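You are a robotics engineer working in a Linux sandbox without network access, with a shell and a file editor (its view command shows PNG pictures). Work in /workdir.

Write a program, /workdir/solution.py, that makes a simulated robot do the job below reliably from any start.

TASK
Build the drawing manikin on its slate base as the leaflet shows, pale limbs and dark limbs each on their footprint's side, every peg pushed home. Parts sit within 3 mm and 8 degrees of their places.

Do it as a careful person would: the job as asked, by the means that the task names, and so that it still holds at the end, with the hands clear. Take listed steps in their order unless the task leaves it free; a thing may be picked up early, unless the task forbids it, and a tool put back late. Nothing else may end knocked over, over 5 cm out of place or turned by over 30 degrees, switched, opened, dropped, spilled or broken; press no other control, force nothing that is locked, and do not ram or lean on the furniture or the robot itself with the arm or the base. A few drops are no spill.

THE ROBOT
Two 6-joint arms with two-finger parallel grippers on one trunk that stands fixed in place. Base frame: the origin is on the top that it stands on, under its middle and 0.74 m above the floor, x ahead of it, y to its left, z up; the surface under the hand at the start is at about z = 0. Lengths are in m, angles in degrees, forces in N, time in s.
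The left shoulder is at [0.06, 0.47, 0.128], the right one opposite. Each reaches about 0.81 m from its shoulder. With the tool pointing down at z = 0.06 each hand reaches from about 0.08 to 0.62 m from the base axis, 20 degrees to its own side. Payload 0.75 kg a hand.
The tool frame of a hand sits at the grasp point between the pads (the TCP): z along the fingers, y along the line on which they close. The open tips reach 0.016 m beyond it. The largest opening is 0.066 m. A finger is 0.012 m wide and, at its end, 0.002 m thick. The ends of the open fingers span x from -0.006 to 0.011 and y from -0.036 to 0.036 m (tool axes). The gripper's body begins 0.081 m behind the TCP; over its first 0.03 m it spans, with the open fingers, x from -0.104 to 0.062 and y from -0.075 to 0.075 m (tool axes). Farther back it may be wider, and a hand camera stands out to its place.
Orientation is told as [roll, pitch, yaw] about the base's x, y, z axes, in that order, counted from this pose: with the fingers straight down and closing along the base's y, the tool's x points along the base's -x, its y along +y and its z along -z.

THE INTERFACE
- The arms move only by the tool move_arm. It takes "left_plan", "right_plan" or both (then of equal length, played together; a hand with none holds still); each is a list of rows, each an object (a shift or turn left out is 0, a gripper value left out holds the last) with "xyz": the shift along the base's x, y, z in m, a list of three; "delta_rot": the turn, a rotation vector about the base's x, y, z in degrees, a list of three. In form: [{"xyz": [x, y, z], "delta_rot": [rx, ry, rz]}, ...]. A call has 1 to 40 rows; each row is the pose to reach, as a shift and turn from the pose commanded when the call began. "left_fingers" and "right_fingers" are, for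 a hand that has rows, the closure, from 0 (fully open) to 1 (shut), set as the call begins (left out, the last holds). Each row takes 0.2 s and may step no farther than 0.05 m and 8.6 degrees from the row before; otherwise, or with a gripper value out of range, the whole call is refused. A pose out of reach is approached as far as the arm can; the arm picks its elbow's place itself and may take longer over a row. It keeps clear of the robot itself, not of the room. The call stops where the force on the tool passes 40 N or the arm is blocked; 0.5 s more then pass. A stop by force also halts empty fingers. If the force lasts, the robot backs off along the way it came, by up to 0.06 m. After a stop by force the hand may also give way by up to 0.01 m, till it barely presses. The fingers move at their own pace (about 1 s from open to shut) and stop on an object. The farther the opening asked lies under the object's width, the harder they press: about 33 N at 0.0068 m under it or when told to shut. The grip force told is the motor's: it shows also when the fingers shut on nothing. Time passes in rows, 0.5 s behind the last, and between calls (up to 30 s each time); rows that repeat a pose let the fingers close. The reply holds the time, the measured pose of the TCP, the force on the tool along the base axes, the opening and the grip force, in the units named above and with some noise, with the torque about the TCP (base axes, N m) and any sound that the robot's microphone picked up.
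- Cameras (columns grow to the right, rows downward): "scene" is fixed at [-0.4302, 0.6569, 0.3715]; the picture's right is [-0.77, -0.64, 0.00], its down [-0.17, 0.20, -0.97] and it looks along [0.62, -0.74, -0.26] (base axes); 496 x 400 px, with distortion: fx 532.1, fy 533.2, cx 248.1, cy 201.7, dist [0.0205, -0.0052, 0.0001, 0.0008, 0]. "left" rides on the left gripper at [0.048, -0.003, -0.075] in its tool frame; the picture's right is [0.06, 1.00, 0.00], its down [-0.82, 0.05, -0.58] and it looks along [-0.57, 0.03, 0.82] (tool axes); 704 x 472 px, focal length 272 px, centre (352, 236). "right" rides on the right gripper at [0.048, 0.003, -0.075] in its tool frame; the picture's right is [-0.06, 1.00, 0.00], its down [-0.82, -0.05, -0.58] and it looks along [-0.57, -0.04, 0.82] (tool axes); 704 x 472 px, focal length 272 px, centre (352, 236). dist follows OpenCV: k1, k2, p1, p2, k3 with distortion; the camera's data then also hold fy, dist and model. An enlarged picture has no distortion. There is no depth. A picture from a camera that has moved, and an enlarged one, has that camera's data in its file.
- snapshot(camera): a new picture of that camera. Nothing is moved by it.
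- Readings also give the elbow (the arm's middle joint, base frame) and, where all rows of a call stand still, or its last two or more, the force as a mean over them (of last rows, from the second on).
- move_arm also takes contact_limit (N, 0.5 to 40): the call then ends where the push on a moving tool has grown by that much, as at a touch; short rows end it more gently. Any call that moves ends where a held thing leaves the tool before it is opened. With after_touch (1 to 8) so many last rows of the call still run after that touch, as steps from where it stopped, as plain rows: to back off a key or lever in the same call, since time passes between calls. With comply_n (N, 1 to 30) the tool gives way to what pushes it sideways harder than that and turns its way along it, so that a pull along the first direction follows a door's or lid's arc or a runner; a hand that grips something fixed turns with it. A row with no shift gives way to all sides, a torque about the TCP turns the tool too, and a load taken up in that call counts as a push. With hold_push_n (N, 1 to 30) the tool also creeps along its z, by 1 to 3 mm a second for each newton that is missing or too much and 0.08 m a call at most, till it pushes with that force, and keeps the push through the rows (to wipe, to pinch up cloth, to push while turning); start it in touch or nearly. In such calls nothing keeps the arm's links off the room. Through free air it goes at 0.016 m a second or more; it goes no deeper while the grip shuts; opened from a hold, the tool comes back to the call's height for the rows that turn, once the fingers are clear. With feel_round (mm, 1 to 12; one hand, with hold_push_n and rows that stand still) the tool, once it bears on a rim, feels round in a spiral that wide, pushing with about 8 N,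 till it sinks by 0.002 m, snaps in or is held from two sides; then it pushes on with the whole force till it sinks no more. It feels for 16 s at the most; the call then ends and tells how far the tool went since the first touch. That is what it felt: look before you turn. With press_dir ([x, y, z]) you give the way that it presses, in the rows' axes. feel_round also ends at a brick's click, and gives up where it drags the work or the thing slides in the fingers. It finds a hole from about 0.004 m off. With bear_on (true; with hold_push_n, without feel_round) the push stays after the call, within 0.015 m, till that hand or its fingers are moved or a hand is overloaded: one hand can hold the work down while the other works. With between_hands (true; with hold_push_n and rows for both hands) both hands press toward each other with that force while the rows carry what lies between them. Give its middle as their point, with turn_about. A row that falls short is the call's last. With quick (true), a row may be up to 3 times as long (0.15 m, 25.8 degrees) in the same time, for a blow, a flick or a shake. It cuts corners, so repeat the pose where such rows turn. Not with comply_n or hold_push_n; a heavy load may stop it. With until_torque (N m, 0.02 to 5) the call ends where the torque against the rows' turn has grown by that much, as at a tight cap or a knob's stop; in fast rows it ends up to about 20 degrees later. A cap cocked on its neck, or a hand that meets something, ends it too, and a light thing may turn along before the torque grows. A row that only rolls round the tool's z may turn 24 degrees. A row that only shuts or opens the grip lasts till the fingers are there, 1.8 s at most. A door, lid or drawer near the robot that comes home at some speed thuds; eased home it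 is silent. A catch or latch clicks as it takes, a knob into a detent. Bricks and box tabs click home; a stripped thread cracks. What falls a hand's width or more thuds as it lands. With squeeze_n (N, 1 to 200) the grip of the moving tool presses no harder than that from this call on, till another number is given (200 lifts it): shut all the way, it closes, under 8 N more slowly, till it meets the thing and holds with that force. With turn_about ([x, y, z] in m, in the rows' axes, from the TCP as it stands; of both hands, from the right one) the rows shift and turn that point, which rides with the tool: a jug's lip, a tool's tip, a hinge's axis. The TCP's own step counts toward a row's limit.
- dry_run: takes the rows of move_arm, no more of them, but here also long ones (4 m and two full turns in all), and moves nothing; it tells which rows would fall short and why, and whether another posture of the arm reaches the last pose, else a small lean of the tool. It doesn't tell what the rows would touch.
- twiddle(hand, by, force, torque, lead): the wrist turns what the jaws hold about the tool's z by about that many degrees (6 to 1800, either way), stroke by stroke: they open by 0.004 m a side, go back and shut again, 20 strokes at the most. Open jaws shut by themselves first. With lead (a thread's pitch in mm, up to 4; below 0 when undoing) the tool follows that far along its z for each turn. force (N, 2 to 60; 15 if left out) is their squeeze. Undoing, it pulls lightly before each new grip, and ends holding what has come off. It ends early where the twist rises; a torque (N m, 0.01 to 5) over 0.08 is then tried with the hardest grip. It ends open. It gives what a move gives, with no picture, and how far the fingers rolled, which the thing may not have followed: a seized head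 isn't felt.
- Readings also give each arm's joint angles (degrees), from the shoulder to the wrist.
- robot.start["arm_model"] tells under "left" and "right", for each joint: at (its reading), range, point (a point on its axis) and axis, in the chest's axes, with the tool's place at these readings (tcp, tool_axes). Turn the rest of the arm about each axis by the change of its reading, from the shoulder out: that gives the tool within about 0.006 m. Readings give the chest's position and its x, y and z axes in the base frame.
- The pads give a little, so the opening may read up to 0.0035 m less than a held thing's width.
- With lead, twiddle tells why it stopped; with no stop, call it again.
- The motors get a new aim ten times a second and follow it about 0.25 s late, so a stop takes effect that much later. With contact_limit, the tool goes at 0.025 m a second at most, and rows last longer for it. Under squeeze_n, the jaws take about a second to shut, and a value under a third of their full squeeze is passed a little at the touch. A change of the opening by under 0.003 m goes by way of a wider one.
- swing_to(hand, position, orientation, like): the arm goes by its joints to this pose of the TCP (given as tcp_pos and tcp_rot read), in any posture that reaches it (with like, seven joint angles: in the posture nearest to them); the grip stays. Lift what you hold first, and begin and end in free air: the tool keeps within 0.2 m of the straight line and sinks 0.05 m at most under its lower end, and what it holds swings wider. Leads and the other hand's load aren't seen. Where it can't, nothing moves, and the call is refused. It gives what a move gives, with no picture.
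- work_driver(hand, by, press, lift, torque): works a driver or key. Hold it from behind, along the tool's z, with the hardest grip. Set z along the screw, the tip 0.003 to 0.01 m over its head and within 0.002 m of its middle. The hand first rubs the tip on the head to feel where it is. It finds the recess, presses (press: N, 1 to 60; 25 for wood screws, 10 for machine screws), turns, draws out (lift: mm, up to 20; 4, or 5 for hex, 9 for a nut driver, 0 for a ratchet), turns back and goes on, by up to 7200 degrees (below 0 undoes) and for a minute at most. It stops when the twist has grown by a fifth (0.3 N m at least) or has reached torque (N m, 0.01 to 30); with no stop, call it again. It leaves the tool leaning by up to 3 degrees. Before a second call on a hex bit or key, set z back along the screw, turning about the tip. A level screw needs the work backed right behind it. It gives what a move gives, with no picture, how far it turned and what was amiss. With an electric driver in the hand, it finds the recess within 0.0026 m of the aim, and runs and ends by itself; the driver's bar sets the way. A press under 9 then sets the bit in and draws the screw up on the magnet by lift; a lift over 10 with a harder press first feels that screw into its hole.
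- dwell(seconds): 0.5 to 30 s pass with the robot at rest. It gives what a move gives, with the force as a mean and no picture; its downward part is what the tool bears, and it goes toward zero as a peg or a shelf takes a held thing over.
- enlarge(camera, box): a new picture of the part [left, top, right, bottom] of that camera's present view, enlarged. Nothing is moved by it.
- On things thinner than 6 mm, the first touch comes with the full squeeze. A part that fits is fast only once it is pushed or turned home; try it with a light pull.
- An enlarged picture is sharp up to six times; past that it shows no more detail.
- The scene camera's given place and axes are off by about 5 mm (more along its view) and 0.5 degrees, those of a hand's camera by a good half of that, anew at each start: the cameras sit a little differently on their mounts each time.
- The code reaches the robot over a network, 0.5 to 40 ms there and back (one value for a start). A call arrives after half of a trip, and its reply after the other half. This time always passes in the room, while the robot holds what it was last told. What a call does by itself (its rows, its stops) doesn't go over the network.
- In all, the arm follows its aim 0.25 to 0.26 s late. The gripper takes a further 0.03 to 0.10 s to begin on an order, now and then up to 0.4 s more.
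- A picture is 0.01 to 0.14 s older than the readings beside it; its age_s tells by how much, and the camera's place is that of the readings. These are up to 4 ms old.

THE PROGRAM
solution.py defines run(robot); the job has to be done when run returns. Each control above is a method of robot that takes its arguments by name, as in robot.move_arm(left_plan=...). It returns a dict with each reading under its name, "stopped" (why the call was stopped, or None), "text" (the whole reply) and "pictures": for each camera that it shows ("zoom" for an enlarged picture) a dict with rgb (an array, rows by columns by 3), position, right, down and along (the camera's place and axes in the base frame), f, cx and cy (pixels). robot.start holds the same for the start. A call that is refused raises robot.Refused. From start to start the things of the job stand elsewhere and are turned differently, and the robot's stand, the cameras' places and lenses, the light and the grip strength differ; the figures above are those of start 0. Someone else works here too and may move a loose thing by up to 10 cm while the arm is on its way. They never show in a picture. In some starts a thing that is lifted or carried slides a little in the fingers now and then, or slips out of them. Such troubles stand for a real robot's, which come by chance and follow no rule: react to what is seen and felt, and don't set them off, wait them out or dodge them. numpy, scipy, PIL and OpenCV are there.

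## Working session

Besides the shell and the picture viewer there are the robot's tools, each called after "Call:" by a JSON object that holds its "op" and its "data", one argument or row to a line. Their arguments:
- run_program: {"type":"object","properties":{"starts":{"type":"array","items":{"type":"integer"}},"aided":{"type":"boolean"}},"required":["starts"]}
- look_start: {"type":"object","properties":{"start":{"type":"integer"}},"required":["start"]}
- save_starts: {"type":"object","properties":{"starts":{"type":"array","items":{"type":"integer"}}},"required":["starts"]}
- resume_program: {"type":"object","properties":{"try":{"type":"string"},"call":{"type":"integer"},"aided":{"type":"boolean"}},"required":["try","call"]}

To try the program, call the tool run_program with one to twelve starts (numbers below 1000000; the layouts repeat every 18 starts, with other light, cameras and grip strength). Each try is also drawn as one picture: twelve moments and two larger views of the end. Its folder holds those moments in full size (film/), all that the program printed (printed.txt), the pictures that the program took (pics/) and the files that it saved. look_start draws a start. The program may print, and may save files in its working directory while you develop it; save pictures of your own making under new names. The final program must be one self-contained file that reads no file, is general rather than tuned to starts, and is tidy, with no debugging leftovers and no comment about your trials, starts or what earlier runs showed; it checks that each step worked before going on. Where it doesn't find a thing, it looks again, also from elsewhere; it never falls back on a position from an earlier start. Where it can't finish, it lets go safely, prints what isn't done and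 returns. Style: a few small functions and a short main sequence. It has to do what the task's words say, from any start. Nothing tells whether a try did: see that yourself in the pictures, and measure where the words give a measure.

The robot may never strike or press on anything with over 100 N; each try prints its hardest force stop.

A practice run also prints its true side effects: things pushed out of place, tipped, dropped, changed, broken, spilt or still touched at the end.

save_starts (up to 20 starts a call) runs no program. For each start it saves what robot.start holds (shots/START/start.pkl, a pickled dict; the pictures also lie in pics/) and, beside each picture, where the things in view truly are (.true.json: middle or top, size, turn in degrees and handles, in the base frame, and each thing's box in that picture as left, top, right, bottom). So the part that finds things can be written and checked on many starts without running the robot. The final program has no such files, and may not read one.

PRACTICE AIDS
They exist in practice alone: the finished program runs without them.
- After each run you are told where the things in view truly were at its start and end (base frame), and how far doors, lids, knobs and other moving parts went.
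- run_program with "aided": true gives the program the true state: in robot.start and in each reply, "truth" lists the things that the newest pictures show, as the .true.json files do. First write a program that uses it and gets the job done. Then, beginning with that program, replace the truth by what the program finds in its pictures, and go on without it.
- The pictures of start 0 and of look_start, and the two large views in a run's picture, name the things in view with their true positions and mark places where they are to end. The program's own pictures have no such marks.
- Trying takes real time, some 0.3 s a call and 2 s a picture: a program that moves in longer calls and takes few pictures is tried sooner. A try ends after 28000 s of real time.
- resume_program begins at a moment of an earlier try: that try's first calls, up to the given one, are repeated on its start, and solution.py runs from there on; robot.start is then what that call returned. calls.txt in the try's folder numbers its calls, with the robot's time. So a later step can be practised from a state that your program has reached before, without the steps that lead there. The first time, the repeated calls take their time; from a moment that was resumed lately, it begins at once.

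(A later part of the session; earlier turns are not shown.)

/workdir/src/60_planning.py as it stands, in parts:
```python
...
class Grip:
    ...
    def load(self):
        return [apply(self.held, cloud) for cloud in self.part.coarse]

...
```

```bash
cd /workdir && cat src/25_kit.py src/35_finding.py; cat dev/hook.py
```

```text
# ---------------------------------------------------------------- the parts and their places

# The leaflet's order: each kind with the place of its socket on the dark side (x, z in mm).
LEAFLET = [("foot", 17, 22), ("shin", 17, 48), ("thigh", 17, 122), ("pelvis", 0, 200),
           ("chest", 0, 250), ("neck", 0, 312), ("head", 0, 330), ("upper arm", 43, 290),
           ("forearm", 97, 305.5), ("hand", 97, 361.5)]
# These kinds slide home and keep some play (three shifts in mm, three turns); the others snap.
PLAY = {"pelvis": (0.3, 0.3, 0.2, 0.3, 0.4, 0.8), "upper arm": (0.15, 0.15, 0.2, 0.5, 0.7, 1.5),
        "forearm": (0.15, 0.15, 0.2, 0.5, 0.5, 0.01), "hand": (0.15, 0.15, 0.2, 0.7, 0.7, 8)}
OUTBOARD_KINDS = ("forearm", "hand")
ROUND_KINDS = ("shin", "thigh", "neck", "head", "forearm")


def beads_in(cloud):
    """Balls (x, y, z and radius) that roughly fill a convex piece."""
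    faces = ConvexHull(cloud).equations
    grid = np.array(list(product(*np.linspace(cloud.min(0), cloud.max(0), 15).T)))
    balls = np.c_[grid, -(grid @ faces[:, :3].T + faces[:, 3]).max(1)]
    balls, beads = balls[balls[:, 3] > 0.45 * balls[:, 3].max()], []
    while len(balls):
        beads.append(balls[balls[:, 3].argmax()])
        extent = np.linalg.norm(balls[:, :3] - beads[-1][:3], axis=1) + balls[:, 3]
        balls = balls[extent > 1.4 * beads[-1][3] + MM]
    return np.array(beads)


class Part:
    """One part: its shape, its place on the base, and where it was last seen lying loose."""

    def __init__(self, kind, tone, place):
        self.kind, self.tone, self.place = kind, tone, place
        self.name = f"{tone} {kind}" if place[0, 3] else kind
        self.pieces = [(cloud, tone) for cloud in SHAPES[kind]]
        self.coarse = [cloud if len(cloud) < 50 else cloud[::3] for cloud in SHAPES[kind]]
        self.cloud = np.vstack(self.coarse)
        volumes = [ConvexHull(cloud).volume for cloud in self.coarse]
        self.volume = sum(volumes)
        self.middle = np.average([cloud.mean(0) for cloud in self.coarse], 0, volumes)
        self.beads = np.vstack([beads_in(cloud) for cloud in self.coarse])
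        sole = self.cloud[self.cloud[:, 2] < 0.1 * MM]
        self.steady = 0.6 * np.arctan2(np.ptp(sole, axis=0)[:2].min() / 2, self.middle[2])
        self.round = kind in ROUND_KINDS
        self.peg_length = {"foot": 8, "upper arm": 15.3}.get(kind, 10.5) * MM
        self.carrier = None  # the part on whose peg it goes
        self.pose = self.first_pose = None  # while it is loose
        self.taken_at = []  # the tool's poses in all tries to pick it up
        self.mounted = self.snapped = self.home = False

    def note(self, frame):
        """Notes where it is; of the poses that look alike, always the same one."""
        self.pose = max((frame @ twist for twist in self.alike()), key=lambda f: f[0, 0] - f[1, 0])
        if self.first_pose is None and lean_of(frame) < 8 * DEG:
            self.first_pose = self.pose

    def stands(self, frame):
        """Whether it comes to stand upright if it is let go in this pose."""
        return lean_of(frame) < self.steady

    def rests_on(self, other):
        return self is other or (self.carrier is not None and self.carrier.rests_on(other))

    def alike(self, step=15 * DEG):
        """The turns about its axis after which it looks the same."""
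        if not self.round:
            step = np.pi if self.kind in ("pelvis", "chest") else 2 * np.pi
        return [turn(z=angle) for angle in np.arange(0, 2 * np.pi - 1e-6, step)]

    def apart(self, one, other):
        """How far its points lie from each other in two poses, at most."""
        points = self.cloud[::7] * ([0, 0, 1] if self.round else 1)
        return min(np.linalg.norm(apply(one @ twist, points) - apply(other, points), axis=1).max()
                   for twist in self.alike(2 * np.pi))


def kit():
    parts = []
    for kind, x, z in LEAFLET:
        for tone, side in (("pale", -1), ("dark", 1)) if x else (("pale", 0),):
            # Elbows point outward and thumbs inward.
            about = np.pi * ((kind, tone) in (("upper arm", "pale"), ("hand", "dark")))
            parts.append(Part(kind, tone, shift(side * x * MM, 0, z * MM) @ turn(z=about)))
    for number, part in enumerate(parts[2:], 2):
        part.carrier = min(parts[:number], key=lambda other: np.linalg.norm(
            apply(other.place, other.cloud) - part.place[:3, 3], axis=1).min())
    return parts


# ---------------------------------------------------------------- finding things by their wood

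WOOD_CODE = {"pale": 1, "dark": 2}


def white_of(view):
    """The colour of the table top, which fills most of a view from above."""
    logs = np.log(view.image + 6).reshape(-1, 3)
    logs = logs[view.image.reshape(-1, 3).max(1) < 248]
    return np.median(logs[logs.mean(1) > np.percentile(logs.mean(1), 75)], 0)


def wood_map(view):
    """For each pixel 0, or 1 if it has the colour of pale wood, or 2 if that of dark wood."""
    red, green, blue = np.moveaxis(np.log(view.image + 6) - view.white, 2, 0)
    warmth = red - blue
    sure = (warmth > 0.14) & (red - green > 0.25 * warmth)
    sure &= (green - blue > 0.3 * (red - green) - 0.12) & (view.image[..., 0] > 12)
    sure = cv2.morphologyEx(sure.astype(np.uint8), cv2.MORPH_OPEN, np.ones((3, 3)))
    # Glossy rims mirror what the wood stands on, so they need only be warmer than that.
    rim = int(view.focal / 110) * 2 + 1
    ground = cv2.erode(cv2.blur(warmth, (5, 5)), np.ones((3 * rim, 3 * rim)))
    wood = sure | (cv2.dilate(sure, np.ones((rim, rim))) & (warmth > ground + 0.2))
    darkness = cv2.blur(sure * (red - green - 0.53 * warmth), (rim, rim))
    return wood * np.where(darkness > 0, 2, 1)


class Blob:
    """A connected patch of wood colour."""

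    def __init__(self, contour, tones):
        corner, size = np.reshape(cv2.boundingRect(contour), (2, 2))
        mask = cv2.fillPoly(np.zeros(size[::-1], np.uint8), [contour - corner], 1)
        self.pixels = np.argwhere(mask)[:, ::-1] + corner
        self.area, self.centre = len(self.pixels), self.pixels.mean(0)
        counts = np.bincount(tones[self.pixels[:, 1], self.pixels[:, 0]], minlength=3)
        self.tone = max(WOOD_CODE, key=lambda tone: counts[WOOD_CODE[tone]])


def blobs_in(view, tone, known=()):
    """The patches of pale or dark wood in a view, leaving out the known things."""
    tones = view.wood * ~view.covered(known)
    contours = cv2.findContours((tones > 0).astype(np.uint8), cv2.RETR_EXTERNAL,
                                cv2.CHAIN_APPROX_SIMPLE)[0]
    blobs = [Blob(contour, tones) for contour in contours if cv2.contourArea(contour) > 40]
    return [blob for blob in blobs if blob.tone == tone and view.direction(blob.centre)[2] < -0.4]


def guess_base(view):
    """Poses of the base at which a pale and a dark patch would be its two footprints."""
    poses = []
    for pale, dark in product(blobs_in(view, "pale"), blobs_in(view, "dark")):
        a, b = (view.on_level(blob.centre, 22 * MM) for blob in (pale, dark))
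        if 22 * MM < np.linalg.norm(b - a) < 52 * MM and 0.55 < pale.area / dark.area < 1.8:
            yaw = np.arctan2(*(b - a)[1::-1])
            poses.append(shift(*(a + b)[:2] / 2) @ turn(z=yaw) @ shift(y=10 * MM))
    return poses


def fit_thing(views, pieces, frame, spread, reach, known=(), pivot=None):
    """The pose near frame that suits the views best, and the share of the outline found there.

    The spread holds three shifts in mm and three turns in degrees, in the pivot's frame.
    The farther the camera has come since a view, the less sure is its place in that view.
    """
    if pivot is None:
        pivot = shift(*apply(frame, np.vstack([cloud for cloud, _ in pieces]).mean(0)))
    angles = [np.linalg.norm(change(view.camera, views[-1].camera)[3:]) for view in views[:-1]]
    unsure = (0.2 + 1.5 * np.minimum(angles, 1)) * MM

    def moved(values):
        return pivot @ nudge(values[:6]) @ inverse(pivot) @ frame

    def scene(values):
        return [(view, view.bodies([(pieces, shift(*slip) @ moved(values)), *known]))
                for view, slip in zip(views, np.r_[values[6:], 0, 0, 0].reshape(-1, 3))]

    values = fit(scene, np.r_[spread * MM_DEG, np.repeat(unsure, 3)], reach=reach)
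    return moved(values), support(scene(values), [0])


def surest(findings):
    """From pairs of a finding and the belief in it, the one that is borne out best."""
    return max(findings, key=lambda pair: pair[1], default=(None, 0))


def see_base(view):
    """The pose of the bare base, or None."""
    frame, share = surest(fit_thing([view], BASE_PIECES, guess, (12, 12, 15, 4, 4, 4), 20)
                          for guess in guess_base(view))
    return frame if share > 0.55 else None


class Stencil:
    """The wood in a view, for trying many poses of a part against it at once."""

    def __init__(self, view, part, known):
        self.view, self.part, self.blobs = view, part, blobs_in(view, part.tone, known)
        self.worth = 0.3 * (view.wood > 0)
        for blob in self.blobs:
            away = np.linalg.norm(view.on_level(blob.centre, 0.03) - view.camera[:3, 3])
            largest = np.prod(np.sort(np.ptp(part.cloud, axis=0))[1:] * view.focal / away)
            self.worth[blob.pixels[:, 1], blob.pixels[:, 0]] = np.clip(1.2 * largest / blob.area, 0.3, 1)
        self.fingers = view.covered([])
        solid = (self.worth > 0) | self.fingers
        self.depth = distance_transform_edt(solid) - distance_transform_edt(~solid)

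    def seeds(self, random, freedom):
        """Random poses of the part's middle that show in wood which no known thing accounts for."""
        for blob in self.blobs:
            for x, y in random.choice(blob.pixels, int(6 * freedom.sum() ** 2)):
                height = MAT_TOP + self.part.middle[2] * (1 - random.random() * freedom[2])
                if self.depth[y, x] > self.view.focal / 200:
                    spin = turn(*random.normal(size=3) * 2 * freedom[3:])
                    yield shift(*self.view.on_level((x, y), height)) @ spin

    def merits(self, frames):
        """For each pose of the part's middle: how well its beads fill wood, and the share in view."""
        view, beads, frames = self.view, self.part.beads, inverse(self.view.camera) @ frames
        axes, middles = frames[:, :3, :3], frames[:, None, :3, 3]
        points = (beads[:, :3] - self.part.middle) @ axes.transpose(0, 2, 1) + middles
        pixels = np.round(view.pixels(points)).astype(int)
        x, y = np.moveaxis(np.clip(pixels, 0, view.size - 1), 2, 0)
        framed = (pixels[..., 0] == x) & (pixels[..., 1] == y) & ~self.fingers[y, x]
        room = (self.depth[y, x] * points[..., 2] / view.focal - beads[:, 3]) / (2 * MM)
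        sight, size = middles @ axes, self.part.cloud.std(0)
        breadth = np.linalg.norm(sight * size.min() / size, axis=2) / np.linalg.norm(sight, axis=2)
        merit = breadth * self.worth[y, x] * (np.exp(-room**2) + np.exp(np.minimum(room, 0)))
        return ((merit + np.clip(room / 2, -3, 0)) * framed).mean(1), framed.mean(1)


def likely_poses(views, part, known, freedom):
    """A few poses in which a part would account for wood that the known things leave over."""
    random, stencils = np.random.default_rng(0), [Stencil(view, part, known) for view in views]
    frames = np.reshape([seed for s in stencils for seed in s.seeds(random, freedom)], (-1, 4, 4))
    scores, poses = np.full(len(frames), -np.inf), []
    for size in np.geomspace(1, 0.05, int(5 * freedom.sum() ** 2)) if len(frames) else ():
        steps = random.normal(size=(len(frames), 6)) * size * freedom * (6, 6, 6, 30, 30, 30) * MM_DEG
        tried = frames.copy()
        tried[:, :3, :3] = Rotation.from_rotvec(steps[:, 3:]).as_matrix() @ frames[:, :3, :3]
        tried[:, :3, 3] += steps[:, :3]
        merit, shown = np.sum([stencil.merits(tried) for stencil in stencils], 0)
        new = merit / (shown + 1) - (shown < 0.95)
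        frames[new > scores], scores = tried[new > scores], np.maximum(new, scores)
        kept = np.argsort(-scores)[:int(2000 * size)]
        frames, scores = frames[kept], scores[kept]
    for frame in frames[scores > 0.2]:
        beside = [other for other in poses if distance(frame, other @ shift(*part.middle)) < 0.03]
        frame = frame @ shift(*-part.middle)
        if len(beside) < 4 and all(part.apart(frame, other) > 8 * MM for other in beside):
            poses.append(frame)
    return poses[:8]


def agreement(views, part, frame, known):
    """How well a part's silhouettes agree with the patches of wood that they lie on, 0 to 1."""
    shares, weights = [0], [20]
    for view in views:
        free = ~view.covered(known)
        shows = paint(view, silhouettes(view, view.bodies([(part.pieces, frame)])))[..., 0] == 1
        shows &= free
        patches = cv2.connectedComponents(((view.wood > 0) & free).astype(np.uint8))[1]
        touched = np.isin(patches, np.unique(patches[shows])) & (patches > 0)
        same = shows & (view.wood == WOOD_CODE[part.tone])
        shares.append(same.sum() / max((shows | touched).sum(), 1))
        weights.append(shows.sum())
    return np.average(shares, weights=weights)


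ON_A_MAT, UPRIGHT, ANY_WAY = np.array([(1, 1, 0, 0, 0, 1), (1, 1, 0.5, 0, 0, 1), (1, 1, 1, 1, 1, 1)])


def see_part(views, part, known, freedom):
    """The best pose of a part over several views, and how well the pictures bear it out."""
    def refined(guess):
        spread = np.r_[3, 3, 3, 0.3 + 12 * freedom[3:]]
        frame, share = fit_thing(views, part.pieces, guess, spread, int(views[-1].focal / 35))
        return frame, np.sqrt(share * agreement(views, part, frame, known))

    fits = [refined(guess) for guess in likely_poses(views, part, known, freedom)]
    for tip in 18 * DEG * np.array([(1, 0), (-1, 0), (0, 1), (0, -1)]) if freedom[3] else ():
        frame, belief = surest(fits)
        if 0.4 < belief < 0.88:
            middle = shift(*apply(frame, part.middle))
            fits.append(refined(middle @ turn(*tip) @ inverse(middle) @ frame))
    return surest(fits)


def see_fallen(views, part, known):
    """The same for a part that may stand or lie, on a mat or beside it."""
    standing, lying = (see_part(views, part, known, freedom) for freedom in (UPRIGHT, ANY_WAY))
    return lying if lying[1] > standing[1] + 0.04 and lean_of(lying[0]) > 8 * DEG else standing



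# ======== dev hook
import pickle as _pk, time as _tm, traceback as _tb
_LOG=[];_TXT=[];_OV=[]
np.set_printoptions(precision=2,suppress=True,linewidth=200)
def dbg(*a): _TXT.append('[%d] '%len(_LOG)+' '.join(('%.2f'%x if isinstance(x,(float,np.floating)) else str(x)) for x in a))
U6=np.r_[[1000]*3,[1/DEG]*3]
def overlay(view,bodies):
    im=(255*(np.clip(view.image,0,255)/255.)**0.8).astype('u1');o=Outline(view,bodies);b=o.match(1.2)[1]
    for p,w in zip(view.pixels(o.points),b): cv2.circle(im,(int(round(p[0])),int(round(p[1]))),1,(0,255,0) if w>0.35 else (255,0,0),-1)
    return im[:,:,::-1].copy()
_fit=fit
def fit(scene,spread,*a,**k):
    x=_fit(scene,spread,*a,**k)
    if _OVER[0]:
        for i,(v,b) in enumerate(scene(x)[-2:]): _OV.append((len(_LOG),cv2.imencode('.jpg',overlay(v,b),[1,80])[1]))
    return x
_OVER=[True]
_TR={}
def _true(name,pieces):
    t=_TR.get(name)
    if t is None: return None
    V=np.vstack([c for c,_ in pieces]);mid=(V.min(0)+V.max(0))/2;T=turn(z=t['yaw']*DEG);T[:3,3]=np.array(t['centre'])-T[:3,:3]@mid;return T,t['tilt']
def _nm(p): return ('%s manikin %s'%(p.tone,p.kind)) if p.place[0,3] else 'manikin '+p.kind
def chk(arm,p,frame):
    t=_true(_nm(p),p.pieces)
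    if t is not None and t[1]>8:
        V=np.vstack([c for c,_ in p.pieces]);return 'vs truth mid %s tilt %s'%(np.round((apply(frame,(V.min(0)+V.max(0))/2)-_TR[_nm(p)]['centre'])*1e3,1),t[1])
    return '' if t is None else 'vs truth %s tilt %s'%(np.round(change(t[0],frame)*U6,1),t[1])
def final(arm,p):
    t=_true(_nm(p),p.pieces);b=_true('manikin base',BASE_PIECES)
    return '' if t is None or b is None else 'TRUE %s tilt %s'%(np.round(change(p.place,inverse(b[0])@t[0])*U6,1)[[0,1,2,5]],t[1])
def plays(f): return ' '.join('%s(%.1f,%.1f,%.1f,%.1f)'%(p.tone[0]+p.kind[0],*(v*U6)[2:]) for p,v in f.play.items())
def trunk():
    t=_TR.get('manikin chest');return 'tilt %d'%t['tilt'] if t and t['centre'][2]>.2 else ''
def ending(robot,bench):
    robot.snapshot(camera='scene');return '; '.join(p.name+' '+final(None,p)[5:] for p in bench.parts[6:])
def _seen(truth):
    for t in truth or []:
        o=_TR.get(t['name'])
        if o and 'centre' in t and t['centre'][2]<.07 and o['centre'][2]<.07 and np.hypot(*np.subtract(t['centre'],o['centre'])[:2])>.004: dbg('MOVED',t['name'],np.round(np.array(o['centre'])*1e3).astype(int),np.round(np.array(t['centre'])*1e3).astype(int),o.get('yaw'),t.get('yaw'),t.get('tilt'))
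        _TR[t['name']]=t
class _Proxy:
    def __init__(s,r): s._r=r;s.start=r.start;s.Refused=r.Refused;_seen(r.start.get('truth'))
    def __getattr__(s,name):
        def call(**kw):
            t=_tm.time()
            try: r=getattr(s._r,name)(**kw)
            except s.Refused as e:
                _LOG.append(dict(name=name,kw=kw,refused=str(e)));dbg('REFUSED',name,e);raise
            d={k:v for k,v in r.items() if k!='pictures'}
            d['pics']={k:{a:b for a,b in v.items() if a!='rgb'} for k,v in r.get('pictures',{}).items()}
            _LOG.append(dict(name=name,kw=kw,reply=d,real=_tm.time()-t))
            _seen(r.get('truth'))
            odd={k:v for k,v in d.items() if v and k not in('text','t','truth','pics','taken') and not k.startswith(('left_','right_','chest','left joints','right joints')) and name not in('enlarge','dry_run')}
            if odd: dbg('NOTE',name,odd)
            return r
        return call
_STATES={}
_FIELDS=('offset','white','command','goal','mount','adrift')
def keep(bench):
    _STATES[len(_LOG)+_BASE[0]]=_pk.dumps(dict(arms=[{k:getattr(a,k) for k in _FIELDS} for a in bench.arms],parts=[{k:getattr(p,k) for k in('pose','home','first_pose','mounted','snapped')} for p in bench.parts],base=bench.figure.base,truth=_TR,
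        start=_START[0]));return len(_LOG)+_BASE[0]
_BASE=[0];_START=[None]
def _slim(s): return dict({k:v for k,v in s.items() if k.startswith(('left_','right_'))},pictures={k:{a:b for a,b in v.items() if a!='rgb'} for k,v in s['pictures'].items()})
def _resume(proxy):
    global calibrate
    import base64
    S=_pk.loads(base64.b64decode(_RESUME[1]));_BASE[0]=_RESUME[0];now=proxy.start;_TR.update(S['truth'])
    proxy.start=S['start']
    for p in proxy.start['pictures'].values(): p['rgb']=np.zeros((472,704,3),'u1')
    init=Bench.__init__
    def restore(self,robot):
        init(self,robot);self.figure=Figure(self.parts,S['base'])
        for a,d in zip(self.arms,S['arms']): vars(a).update(d);a.note(now)
        for p,d in zip(self.parts,S['parts']): vars(p).update(d)
    Bench.__init__=restore
_FIRST=[True]
def resumed():
    r=_FIRST[0] and '_RESUME' in globals();_FIRST[0]=False;return r
_run=run
def run(robot):
    t=_tm.time()
    try:
        proxy=_Proxy(robot)
        if '_RESUME' in globals(): _resume(proxy)
        _START[0]=_slim(proxy.start);_run(proxy)
    except Exception: dbg(_tb.format_exc());print(_tb.format_exc()[-600:])
    finally:
        dbg('real',_tm.time()-t,'cpu',_tm.process_time())
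        _pk.dump(dict(start=robot.start,log=_LOG),open('log.pkl','wb'));_pk.dump(_STATES,open('states.pkl','wb'));_pk.dump(_OV,open('ov.pkl','wb'));open('dbg.txt','w').write('\n'.join(_TXT)+'\n')
```

```bash
cd /workdir && ls runs | tail -22; grep -n "=====\|TROUBLE\|MISSED" runs/039_start70/dbg.txt | cut -c1-200; python3 - <<'E'
import pickle,numpy as np
L=pickle.load(open('runs/039_start70/log.pkl','rb'))['log']
for i in range(432,448):
    e=L[i]; r=e.get('reply',{})
    kw={k:(v if not k.endswith('plan') else len(v)) for k,v in e['kw'].items()}
    print(i,e['name'],kw, r.get('right_tcp_pos'),r.get('right_tcp_rot'),r.get('right_joint angles'),r.get('right_width'))
    if e['name']=='dry_run' or 'out of reach' in r.get('text',''): print('    ',r['text'][:600].replace('\n',' | '))
E
```

```text
037_start2
037_start7
038_start38
038_start40
038_start41
038_start42
038_start43
038_start44
038_start46
038_start48
038_start49
038_start50
038_start52
038_start53
039_start54
039_start59
039_start61
039_start66
039_start67
039_start68
039_start69
039_start70
40:[53] ===== pale foot 53
61:[80] ===== dark foot 80
88:[114] ===== pale shin 114
113:[145] ===== dark shin 145
140:[178] ===== pale thigh 178
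168:[212] ===== dark thigh 212
194:[244] ===== pelvis 244
226:[285] ===== chest 285
254:[319] ===== neck 319
280:[354] ===== head 354
288:[453] TROUBLE the right hand falls short
292:[461] ===== head 461
300:[585] TROUBLE the right hand falls short
304:[593] ===== head 593
312:[666] TROUBLE the right hand falls short
316:[674] ===== head 674
383:[833] ===== pale upper arm 833
415:[872] ===== dark upper arm 872
450:[914] ===== pale forearm 914
480:[951] ===== dark forearm 951
507:[985] ===== pale hand 985
516:[1000] TROUBLE injected drop
519:[1007] ===== pale hand 1007
546:[1051] TROUBLE stopped in row 1 (left hand): the held thing left the tool; the commanded pose is now the measured one
558:[1063] TROUBLE stopped in row 2 (left hand): the held thing left the tool; the commanded pose is now the measured one
562:[1070] ===== pale hand 1070
582:[1106] TROUBLE the fingers did not close on the pale hand as they should
585:[1113] ===== pale hand 1113
605:[1149] TROUBLE the fingers did not close on the pale hand as they should
620:[1175] ===== pale hand 1175
640:[1211] TROUBLE the fingers did not close on the pale hand as they should
432 dry_run {'right_plan': 16} None None None None
     right hand would fall short: row 12, 13, 14, 15, 16 (row 12: the arm would meet the robot's body; short by 0.018 m and 0.0 degrees; no clear posture reaches the last pose from here)
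433 dry_run {'right_plan': 16} None None None None
     right hand would fall short: row 12, 13, 14, 15, 16 (row 12: the arm would meet the robot's body; short by 0.009 m and 0.0 degrees; no clear posture reaches the last pose from here; it does with the tool turned by [2.0, -12.0, 9.0] degrees about the base axes)
434 dry_run {'right_plan': 16} None None None None
     right hand would fall short: row 12, 13, 14, 15, 16 (row 12: the arm would meet the robot's body; short by 0.018 m and 0.0 degrees; no clear posture reaches the last pose from here; it does with the tool turned by [-13.0, -5.0, 26.0] degrees about the base axes)
435 dry_run {'right_plan': 16} None None None None
     right hand would fall short: row 12, 13, 14, 15, 16 (row 12: the arm would meet the robot's body; short by 0.029 m and 0.0 degrees; no clear posture reaches the last pose from here)
436 move_arm {'right_plan': 6, 'squeeze_n': 200, 'right_fingers': 0.3787878787878788} [0.1958, -0.3412, 0.2462] [-0.5, 2.6, 41.7] [43.9, -30.7, 0.0, 115.1, -0.4, 98.3, 2.1] 0.0406
437 dry_run {'right_plan': 16} None None None None
     right hand would fall short: row 12, 13, 14, 15, 16 (row 12: the arm would meet the robot's body; short by 0.009 m and 0.0 degrees; no clear posture reaches the last pose from here; it does with the tool turned by [0.0, -13.0, 7.0] degrees about the base axes)
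438 dry_run {'right_plan': 16} None None None None
     right hand would fall short: row 12, 13, 14, 15, 16 (row 12: the arm would meet the robot's body; short by 0.032 m and 0.0 degrees; no clear posture reaches the last pose from here)
439 dry_run {'right_plan': 16} None None None None
     right hand would fall short: row 13, 14, 15 (row 13: the arm would meet the robot's body; short by 0.012 m and 0.0 degrees; another posture of the arm reaches the last pose)
440 dry_run {'right_plan': 16} None None None None
     right hand would fall short: row 12, 13, 14, 15, 16 (row 12: the arm would meet the robot's body; short by 0.006 m and 0.0 degrees; no clear posture reaches the last pose from here; it does with the tool turned by [0.0, -13.0, 7.0] degrees about the base axes)
441 dry_run {'right_plan': 16} None None None None
     right hand would fall short: row 12, 13, 14, 15, 16 (row 12: the arm would meet the robot's body; short by 0.028 m and 0.0 degrees; no clear posture reaches the last pose from here)
442 dry_run {'right_plan': 16} None None None None
     right hand would fall short: row 12, 13, 14, 15, 16 (row 12: the arm would meet the robot's body; short by 0.029 m and 0.0 degrees; no clear posture reaches the last pose from here)
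443 dry_run {'right_plan': 16} None None None None
     right hand would fall short: row 12, 13, 14, 15, 16 (row 12: the arm would meet the robot's body; short by 0.019 m and 0.0 degrees; no clear posture reaches the last pose from here; it does with the tool turned by [-6.0, -25.0, 15.0] degrees about the base axes)
444 dry_run {'right_plan': 16} None None None None
     right hand would fall short: row 12, 13, 14, 15, 16 (row 12: the arm would meet the robot's body; short by 0.02 m and 0.0 degrees; no clear posture reaches the last pose from here; it does with the tool turned by [-9.0, 22.0, -18.0] degrees about the base axes)
445 dry_run {'right_plan': 16} None None None None
     every row is in reach
446 move_arm {'left_plan': 13} [0.1957, -0.341, 0.2463] [-0.5, 2.6, 41.7] [43.9, -30.7, 0.0, 115.1, -0.4, 98.4, 2.1] 0.0406
447 move_arm {'right_plan': 31, 'right_fingers': 0.0} [0.0947, -0.3214, 0.1618] [2.1, -37.7, -128.5] [67.2, -12.6, 0.0, 125.0, 7.7, 104.6, -165.6] 0.0656
```

```bash
cd /workdir && python3 - <<'E'
import pickle,numpy as np
L=pickle.load(open('runs/039_start70/log.pkl','rb'))['log']
for i in list(range(447,456))+list(range(577,587))+list(range(660,668)):
    e=L[i]; r=e.get('reply',{})
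    kw={k:(v if not k.endswith('plan') else len(v)) for k,v in e['kw'].items()}
    if e['name']=='enlarge': continue
    print(i,e['name'],list(kw.values())[:2], r.get('right_tcp_pos'),r.get('right_tcp_rot'),r.get('right_joint angles'),r.get('right_width'))
    if e['name']=='dry_run' or 'out of reach' in r.get('text',''): print('    ',[l for l in r['text'].split('\n') if 'reach' in l])
E
sed -n 280,325p runs/039_start70/dbg.txt | cut -c1-220
```

```text
447 move_arm [31, 0.0] [0.0947, -0.3214, 0.1618] [2.1, -37.7, -128.5] [67.2, -12.6, 0.0, 125.0, 7.7, 104.6, -165.6] 0.0656
449 move_arm [6, 200] [0.0934, -0.3216, 0.1616] [2.1, -37.8, -128.2] [67.5, -12.6, 0.0, 125.1, 7.7, 104.6, -165.6] 0.0406
450 move_arm [10] [0.0752, -0.3469, 0.07] [2.5, -37.6, -131.7] [67.8, -7.7, 0.0, 140.9, 9.4, 83.6, -165.6] 0.0406
452 move_arm [5] [0.0745, -0.3475, 0.0633] [2.9, -37.3, -132.8] [67.7, -7.0, 0.0, 141.8, 9.6, 81.7, -165.1] 0.0406
     ["right hand out of reach, approached as far as the arm can: row 3 (row 3: the arm would meet the robot's body; short by 0.005 m and 1.0 degrees)"]
453 move_arm [6, 200] [0.0744, -0.3477, 0.0631] [2.9, -37.3, -132.8] [67.7, -7.0, 0.0, 141.8, 9.6, 81.7, -165.0] 0.0406
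454 move_arm [9] [0.0973, -0.3192, 0.142] [2.7, -36.9, -133.3] [65.2, -11.3, 0.0, 127.5, 8.5, 99.8, -163.7] 0.0406
455 move_arm [30] [0.196, -0.3387, 0.2464] [-0.9, 2.4, 41.6] [44.8, -30.5, 0.0, 114.9, -0.8, 98.1, 3.0] 0.0406
577 dry_run [16] None None None None
     ['every row is in reach']
578 move_arm [13] [0.196, -0.3386, 0.2483] [0.1, 2.7, 42.2] [43.8, -30.3, 0.0, 114.4, 0.1, 98.6, 1.6] 0.0406
579 move_arm [30, 0.0] [0.1035, -0.3144, 0.1619] [3.0, -42.2, -134.1] [63.5, -8.2, 0.0, 122.6, 9.2, 106.9, -164.3] 0.0656
581 move_arm [6, 200] [0.1031, -0.3148, 0.1611] [2.9, -42.5, -133.8] [63.5, -8.0, 0.0, 122.7, 9.2, 106.9, -164.5] 0.0406
582 move_arm [10] [0.0752, -0.347, 0.0706] [2.8, -42.1, -134.0] [66.0, -4.4, 0.0, 139.6, 10.5, 85.9, -165.9] 0.0406
584 move_arm [5] [0.0754, -0.3468, 0.0688] [3.0, -42.1, -134.1] [66.0, -4.0, 0.0, 139.7, 10.5, 85.5, -165.9] 0.0406
     ["right hand out of reach, approached as far as the arm can: row 2 (row 2: the arm would meet the robot's body; short by 0.006 m and 1.0 degrees)"]
585 move_arm [6, 200] [0.0753, -0.347, 0.0686] [3.0, -42.1, -134.1] [66.0, -4.0, 0.0, 139.7, 10.5, 85.4, -165.9] 0.0406
586 move_arm [9] [0.1016, -0.3162, 0.1442] [2.8, -41.4, -134.2] [63.6, -7.6, 0.0, 125.3, 9.1, 102.8, -164.6] 0.0406
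660 dry_run [16] None None None None
     ['every row is in reach']
661 move_arm [13] [0.1961, -0.3389, 0.2483] [0.2, 2.7, 41.8] [43.6, -30.3, 0.0, 114.5, 0.2, 98.6, 1.9] 0.0476
662 move_arm [7, 0.0] [0.0768, -0.3489, 0.1532] [-1.7, 16.3, 80.0] [83.4, -33.1, 0.0, 136.0, -0.8, 93.4, 3.1] 0.0656
664 move_arm [6, 200] [0.0767, -0.3491, 0.153] [-1.7, 16.3, 80.1] [83.4, -33.1, 0.0, 136.1, -0.8, 93.4, 3.1] 0.0476
665 move_arm [9] [0.0741, -0.3501, 0.1025] [-1.2, 16.7, 80.6] [83.7, -29.2, 0.0, 143.9, -0.3, 82.1, 3.1] 0.0476
     ["right hand out of reach, approached as far as the arm can: row 5 (row 5: the arm would meet the robot's body; short by 0.007 m and 0.0 degrees)"]
666 move_arm [6, 200] [0.0741, -0.3503, 0.1022] [-1.2, 16.7, 80.6] [83.7, -29.2, 0.0, 143.9, -0.3, 82.1, 3.1] 0.0476
667 move_arm [9] [0.075, -0.3333, 0.1896] [-1.0, 16.2, 80.7] [83.9, -31.3, 0.0, 127.8, -0.1, 99.7, 3.0] 0.0476
[354] ===== head 354
[354] costs [5.84 6.03 6.15 6.25]
[446] grip right 35.00 [  70.21   -5.18  141.62    8.76   77.73 -169.45] [78.07 -3.08 72.97 -4.11 75.11  6.39]
[446] route 0.00 22.00 114.00
[447] route 0.00 22.00 114.00
[449] locate [ 0.98  0.64  0.1  -0.03 -0.25 -3.17] 0.82 0.99 
[452] locate [ 0.09 -0.37 -0.51  0.03 -0.14 -1.38] 0.84 0.99 
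[453] NOTE move_arm {'right hand out of reach, approached as far as the arm can': "row 3 (row 3: the arm would meet the robot's body; short by 0.005 m and 1.0 degrees)"}
[453] TROUBLE the right hand falls short
[455] route 0.00 22.00 114.00
[457] route 0.00 22.00 114.00
[461] check [-0.06 -0.64  0.08  0.25  0.1   0.33] 0.84 0.85 TRUE [ 0.   0.   0.8 94. ] tilt 0 pp(-0.1,0.3,0.1,0.3) pn(0.1,-0.0,0.0,0.0)
[461] ===== head 461
[461] costs [5.78 6.52 6.62 6.87]
[578] grip right 40.00 [  66.91   -1.44  140.12   10.47   79.91 -168.57] [78.39 -6.75 79.41 -5.05 67.42  7.13]
[578] route 0.00 22.00 114.00
[579] route 0.00 22.00 114.00
[581] locate [-0.41  0.38  0.27 -0.02 -0.05  0.03] 0.83 0.98 
[584] locate [ 0.33 -0.71 -0.6   0.04 -0.05 -1.35] 0.83 0.99 
[585] NOTE move_arm {'right hand out of reach, approached as far as the arm can': "row 2 (row 2: the arm would meet the robot's body; short by 0.006 m and 1.0 degrees)"}
[585] TROUBLE the right hand falls short
[587] route 0.00 22.00 114.00
[589] route 0.00 22.00 114.00
[593] check [-0.04 -0.53  0.08  0.21  0.09  0.33] 0.81 0.86 TRUE [ 0.   0.   0.8 94. ] tilt 0 pp(-0.1,0.2,0.1,0.3) pn(0.1,-0.0,0.0,0.0)
[593] ===== head 593
[593] costs [5.86 6.56 6.83 6.95]
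[660] costs [1.86 1.86 1.87 1.88]
[661] grip right 14.00 [ 84.69 -20.77 150.43  -0.48  64.13   1.39] [ 76.29  37.92  11.23  -0.36 144.69  -0.38]
[661] route 0.00 22.00 114.00
[662] route 0.00 22.00 114.00
[664] locate [ 0.06 -0.71  0.65  0.07  0.01  0.53] 0.91 0.99 
[666] NOTE move_arm {'right hand out of reach, approached as far as the arm can': "row 5 (row 5: the arm would meet the robot's body; short by 0.007 m and 0.0 degrees)"}
[666] TROUBLE the right hand falls short
[668] route 0.00 22.00 114.00
[670] route 0.00 22.00 114.00
[674] check [-0.03 -0.72  0.08  0.25  0.12  0.32] 0.83 0.86 TRUE [ 0.   0.   0.8 94. ] tilt 0 pp(-0.0,0.3,0.1,0.3) pn(0.1,-0.0,0.0,0.0)
[674] ===== head 674
[674] costs [6.19 6.79 7.13 7.29]
[747] costs [1.86 1.86 1.87 1.87]
[748] grip right 30.00 [ 79.97  -6.79 142.9    2.42  73.42   4.66] [ 74.36  42.19  11.23   9.41 155.8   15.58]
[748] route 0.00 22.00 114.00
[749] route 0.00 22.00 114.00
[751] locate [-0.36 -0.37  0.01 -0.09  0.02  0.56] 0.90 0.99 
[754] locate [ 0.31  0.27  0.76 -0.02  0.   -0.08] 0.92 0.99 
[761] grasp err [ 0.38  1.31 -0.33  0.23 -0.12  0.01]
[762] width 29.90 32.00
```

```bash
cd /workdir && awk '/===== head/{f=1} f{print; n++} n>60{exit}' runs/039_start61/dbg.txt | cut -c1-200; cat dev/snap.py; python3 dev/snap.py 03 head 2>&1 | tail -45 | cut -c1-220
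```

```text
[351] ===== head 351
[351] costs [2.21 2.24 2.27 2.29]
[353] grip right 35.00 [  52.96   -6.81  144.89   27.     69.34 -147.94] [77.4   6.27 61.75 -2.94 77.14  5.05]
[353] route 0.00 22.00 114.00
[354] route 0.00 22.00 114.00
[356] locate [-0.53  0.79  0.47 -0.04 -0.06  0.23] 0.85 0.98 
[359] locate [-0.52  0.92 -0.64  0.16 -0.01  1.42] 0.82 0.99 
[362] grasp err [ 0.85  0.36 -0.07  0.1  -0.13 -0.29]
[363] width 30.00 32.00
[364] route 0.00 22.00 114.00
[367] figure [ 3.98 -2.05  0.59  0.05  0.19 -0.08] 0.74 pp(0.0,-0.1,-0.0,-0.1)
[367] held [-0.28  0.02 -0.09  0.4  -1.09 -0.14] 0.83
[369] figure [ 0.15  1.38 -1.63 -0.06  0.09 -0.21] 0.80 pp(-0.0,-0.1,-0.1,-0.2)
[369] held [ 0.02  0.   -0.    0.08 -0.29  0.1 ] 0.85
[370] down [-0.26 -0.25 17.68 -0.03  0.21  0.03] 0.00 [3.2, 12.6, 11.8] tilt 0
[371] down [ 0.95  1.04 12.92 -0.17 -0.16 -0.07] 0.00 [5.1, 17.8, 13.6] tilt 0
[372] down [ 0.42 -0.52 11.99 -0.08 -0.23 -0.01] 0.00 [4.7, 16.9, 13.8] tilt 0
[373] down [-0.56 -0.27 11.43  0.33  0.22  0.12] 0.00 [3.7, 15.4, 12.6] tilt 0
[374] down [-0.07 -0.65 11.17  0.2  -0.1   0.02] 0.00 [-0.7, -2.3, 1.1] tilt 0
[375] down [-0.53  0.34  9.85 -0.01 -0.09  0.05] 0.90 [-3.4, -10.6, -5.8] tilt 0
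[376] down [-0.15 -0.61  9.62  0.11  0.21  0.08] 0.90 [4.0, 15.2, 15.0] tilt 0
[377] down [-0.23  0.68  7.97  0.07 -0.16  0.12] 1.80 [-3.1, -10.2, -3.3] tilt 0
[378] down [-0.24 -0.59  7.86 -0.18 -0.03 -0.12] 1.80 [2.9, 8.7, 8.0] tilt 0
[379] down [-0.42 -0.75  7.7  -0.11  0.13 -0.11] 2.70 [1.7, 8.0, 8.9] tilt 0
[380] down [ 0.02 -0.65  7.74  0.06  0.03 -0.07] 3.60 [2.2, 8.0, 10.4] tilt 0
[381] down [ 0.29  0.08  7.04  0.09 -0.18 -0.15] 4 [-2.0, -6.2, 5.3] tilt 0
[382] down [-0.32 -0.32  6.84 -0.07  0.07  0.22] 4 [1.7, 8.4, 13.8] tilt 0
[383] down [-0.12 -0.4   6.92 -0.03  0.07 -0.07] 4 [0.3, 2.8, 5.6] tilt 0
[384] down [ 0.3  -0.23  6.95  0.09 -0.18 -0.14] 4 [3.1, 11.1, 16.1] tilt 0
[384] MISSED 
[387] figure [ 9.14 -0.49  1.57  0.01 -0.06 -0.23] 0.01 pp(0.0,-0.1,-0.0,-0.3)
[387] held [ 0.01 -0.01 -0.04  0.05  0.38  0.16] 0.85
[387] TROUBLE the peg for the head is not where it was
[389] put right 0.00 [  35.95   11.72  119.59   20.97   77.18 -150.77] [ 225.34 -262.11    9.  ]
[389] route 0.00 22.00 114.00
[391] MOVED manikin pelvis [ 270 -243   41] [ 276 -241   39] -12.00 -18.00 3
[391] NOTE move_arm {'stopped': 'stopped in row 8 (right hand): the force on the tool passed its limit at 47 N (the readings are from after the stop); the commanded pose is now the measured one', 'sto
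[391] TROUBLE stopped in row 8 (right hand): the force on the tool passed its limit at 47 N (the readings are from after the stop); the commanded pose is now the measured one
[392] MOVED manikin pelvis [ 276 -241   39] [ 335 -251   18] -18.00 -49.00 89
[392] NOTE move_arm {'stops so far': '1, the hardest at 47 N'}
[393] put right 0.00 [  36.19   11.89  119.33   20.61   77.46 -151.24] [ 225.34 -262.11    9.  ]
[393] route 0.00 22.00 91.89
[394] NOTE move_arm {'stops so far': '1, the hardest at 47 N'}
[395] NOTE swing_to {'stops so far': '1, the hardest at 47 N'}
[396] NOTE move_arm {'stops so far': '1, the hardest at 47 N'}
[397] NOTE move_arm {'stops so far': '1, the hardest at 47 N'}
[397] down [ 1.51  0.2  12.74 -0.01 -0.2  -0.04] 0.00 [-1.3, 0.0, 2.6] 
[398] NOTE move_arm {'stops so far': '1, the hardest at 47 N'}
[398] down [ 1.07 -0.02 11.85  0.   -0.19 -0.12] 0.00 [1.5, 1.1, 5.3] 
[399] NOTE move_arm {'stops so far': '1, the hardest at 47 N'}
[399] down [ 0.41  0.24 10.26  0.16 -0.18  0.1 ] 0.00 [2.3, -0.1, 4.3] 
[400] NOTE move_arm {'stops so far': '1, the hardest at 47 N'}
[400] down [-0.19  0.04  8.95  0.11  0.04  0.17] 0.00 [1.5, 0.7, 4.2] 
[401] NOTE move_arm {'stops so far': '1, the hardest at 47 N'}
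[401] down [ 0.21  0.46  7.46  0.12 -0.06 -0.  ] 0.00 [2.4, 1.2, 5.1] 
[402] NOTE move_arm {'stops so far': '1, the hardest at 47 N'}
[402] down [-0.32 -0.23  5.2  -0.08  0.07  0.01] 0.00 [1.5, 0.7, 4.2] 
[403] NOTE move_arm {'stops so far': '1, the hardest at 47 N'}
[403] down [ 0.64  0.28  2.93  0.08 -0.13  0.04] 0.00 [2.7, 1.5, 4.8] 
[404] NOTE move_arm {'stops so far': '1, the hardest at 47 N'}
[404] down [ 0.31 -0.11 -0.81  0.04 -0.09  0.07] 0.00 [1.7, 1.5, 5.5] 
import glob,re,sys,numpy as np,collections
R=collections.defaultdict(list)
for r in sorted(g for a in sys.argv[1].split(',') for g in glob.glob('/workdir/runs/'+a+'*')):
    for s in open(r+'/dbg.txt').read().split('=====')[1:]:
        name=re.sub(r' \d+','',s.split('\n')[0]).strip();kind=name.replace('pale ','').replace('dark ','');seq=None
        if kind not in ('foot','shin','thigh','chest','neck','head'): continue
        snap=False
        for l in s.split('\n'):
            v=np.array(re.findall(r'-?\d+\.?\d*',l),float)
            if '] held' in l: seq=[];snap=False
            if seq is None: continue
            if 'snap' in l: snap=True
            if '] down' in l:
                seq.append((v[3],v[7]))
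                if snap: R[kind].append((seq[-2][0],seq[-1][0],seq[-1][1],max([p for h,p in seq if h>(8 if kind=='foot' else 10.5)-3.7]),r[-11:],seq));seq=None
            elif 'MISSED' in l or '] check' in l: print(r[-11:],name,l[6:45],' '.join('%.1f/%.0f'%x for x in seq[-11:]));seq=None
for k,v in R.items():
    a=np.array([x[:4] for x in v]);print(k,len(v),*[n+str(np.round(np.percentile(a[:,i],[0,10,50,90,100]),1)) for i,n in enumerate(('before','after','push','entrypush'))])
    if k in sys.argv[2:]:
        for x in sorted(v,key=lambda x:-x[3])[:5]+sorted(v,key=lambda x:-x[0])[:3]: print('    ',x[4],' '.join('%.1f/%.0f'%y for y in x[5] if y[0]<13))
/034_start9 head MISSED  11.5/0 8.2/0 7.8/0 8.0/1 7.7/2 7.7/3 7.8/4 7.7/4 7.8/4 7.9/4
/034_start9 head MISSED  11.6/0 9.6/0 9.5/0 9.3/1 9.4/2 9.5/3 9.2/4 9.2/4 9.3/4 9.2/4
/037_start7 head MISSED  19.6/0 15.0/0 14.9/0 14.7/1 14.6/2 14.4/3 14.4/4 14.4/4 14.4/4 14.4/4
038_start42 chest check [ 0.17 -0.18 -0.05 -0.01  0.2   0 12.6/0 11.4/0 10.9/0 10.9/1 10.9/1 10.9/1 10.8/1
038_start43 chest MISSED  14.9/0 11.9/0 11.9/0 11.8/1 11.7/2 11.7/3 11.7/4 11.8/4 11.6/4 11.7/4
038_start43 head MISSED  18.6/0 13.3/0 13.0/0 12.7/1 12.7/2 12.4/3 12.5/4 12.5/4 12.4/4 12.5/4
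039_start54 head check [-0.39 -0.5   1.04  0.16 -0.21  0 6.5/0 5.9/2 3.6/2 2.7/2 2.7/2 2.5/4 1.5/6 -0.1/6 -0.1/6 0.0/8 -9.8/10
039_start61 head MISSED  11.2/0 9.8/1 9.6/1 8.0/2 7.9/2 7.7/3 7.7/4 7.0/4 6.8/4 6.9/4 7.0/4
039_start61 head check [-0.91  0.04 -0.46 -0.05 -0.48  0 12.7/0 11.8/0 10.3/0 8.9/0 7.5/0 5.2/0 2.9/0 -0.8/0 -3.1/0
039_start66 chest MISSED TRUE [ 1.2  0.7 10.8  0. ] tilt  16.6/0 13.7/0 10.1/0 10.1/0 10.1/1 9.8/2 9.9/3 9.8/4 9.8/4 9.8/4 9.8/4
039_start66 chest MISSED TRUE [ 1.9 -0.5 10.8  0. ] tilt  12.8/0 10.0/0 9.1/0 9.1/0 9.1/1 9.0/2 9.0/3 9.0/4 9.2/4 9.2/4 9.0/4
foot 83 before[0.4 1.  1.6 2.9 5. ] after[-0.8 -0.2  0.5  1.1  1.4] push[0.  0.  0.  0.7 1.9] entrypush[0.  0.  0.  0.9 3.6]
shin 82 before[-0.2  0.3  1.   1.9  5.5] after[-1.2 -0.7  0.   0.7  2.5] push[0.  0.  0.  1.9 1.9] entrypush[0.  0.  0.  0.9 1.8]
thigh 82 before[-0.9  0.7  1.6  2.7  4.6] after[-1.8 -0.4  0.5  1.5  3.4] push[0.  0.  0.  1.9 1.9] entrypush[0.  0.  0.  0.9 1.8]
chest 41 before[-1.1 -0.   1.4  3.3  6.6] after[-1.8 -0.7  0.2  1.4  2.6] push[0.  0.  0.  1.9 3.8] entrypush[0. 0. 0. 0. 4.]
neck 40 before[0.1 0.5 1.3 2.5 3.4] after[-1.  -0.5  0.2  1.4  2.5] push[0.  0.  0.  1.9 3.8] entrypush[0.  0.  0.  0.9 2.7]
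head 38 before[1.4 2.5 3.6 4.8 5.4] after[-2.2 -1.7 -0.5  0.5  1.8] push[ 3.8  7.6  7.6  9.5 11.4] entrypush[0.  0.9 1.8 3.6 4. ]
     /034_start0 12.7/0 11.4/0 9.8/0 8.6/0 8.5/0 8.4/1 8.5/2 8.2/3 8.1/4 8.2/4 5.8/4 4.5/0 4.4/0 4.5/2 3.1/4 2.7/4 2.1/6 1.7/6 -2.2/8
     038_start42 11.9/0 10.1/0 9.3/0 8.4/0 8.4/0 8.3/1 8.1/2 7.9/3 6.8/4 7.0/0 6.9/2 6.9/4 5.9/6 5.4/6 5.3/6 4.7/8 4.6/8 3.9/10 -0.7/10
     033_start11 12.3/0 11.4/0 11.5/0 10.3/1 10.3/1 9.9/2 8.7/3 8.5/3 8.0/4 7.0/4 6.9/4 6.7/4 6.7/0 6.7/2 6.2/4 6.1/6 5.5/8 4.4/8 4.3/8 -1.2/10
     034_start11 11.2/0 10.3/0 10.1/0 9.3/1 9.1/1 8.9/2 8.5/3 7.8/4 6.6/4 6.5/0 6.4/2 6.5/4 5.4/6 5.4/6 1.4/8 -0.2/4
     038_start44 10.8/0 8.8/0 8.2/0 8.2/0 8.2/1 8.1/2 7.5/3 7.3/3 7.1/4 6.2/4 6.4/0 6.4/2 6.0/4 5.0/6 5.1/6 4.7/8 1.0/10
     /033_start3 12.8/0 10.2/0 8.6/0 8.6/0 8.1/1 7.3/2 7.3/2 6.2/3 6.3/0 6.2/2 6.3/4 5.1/6 5.3/6 1.8/8
     038_start40 10.9/0 10.1/0 10.0/0 8.3/1 8.3/1 8.1/2 6.3/3 6.3/0 6.5/2 5.9/4 5.9/4 5.8/6 5.3/8 0.2/10
     038_start46 12.7/0 10.9/0 10.3/0 9.9/0 9.3/1 8.4/1 8.7/1 8.2/2 7.6/3 7.1/3 7.0/3 6.8/4 5.7/4 5.6/0 5.5/2 5.7/4 5.2/6 5.2/8 0.9/10
```

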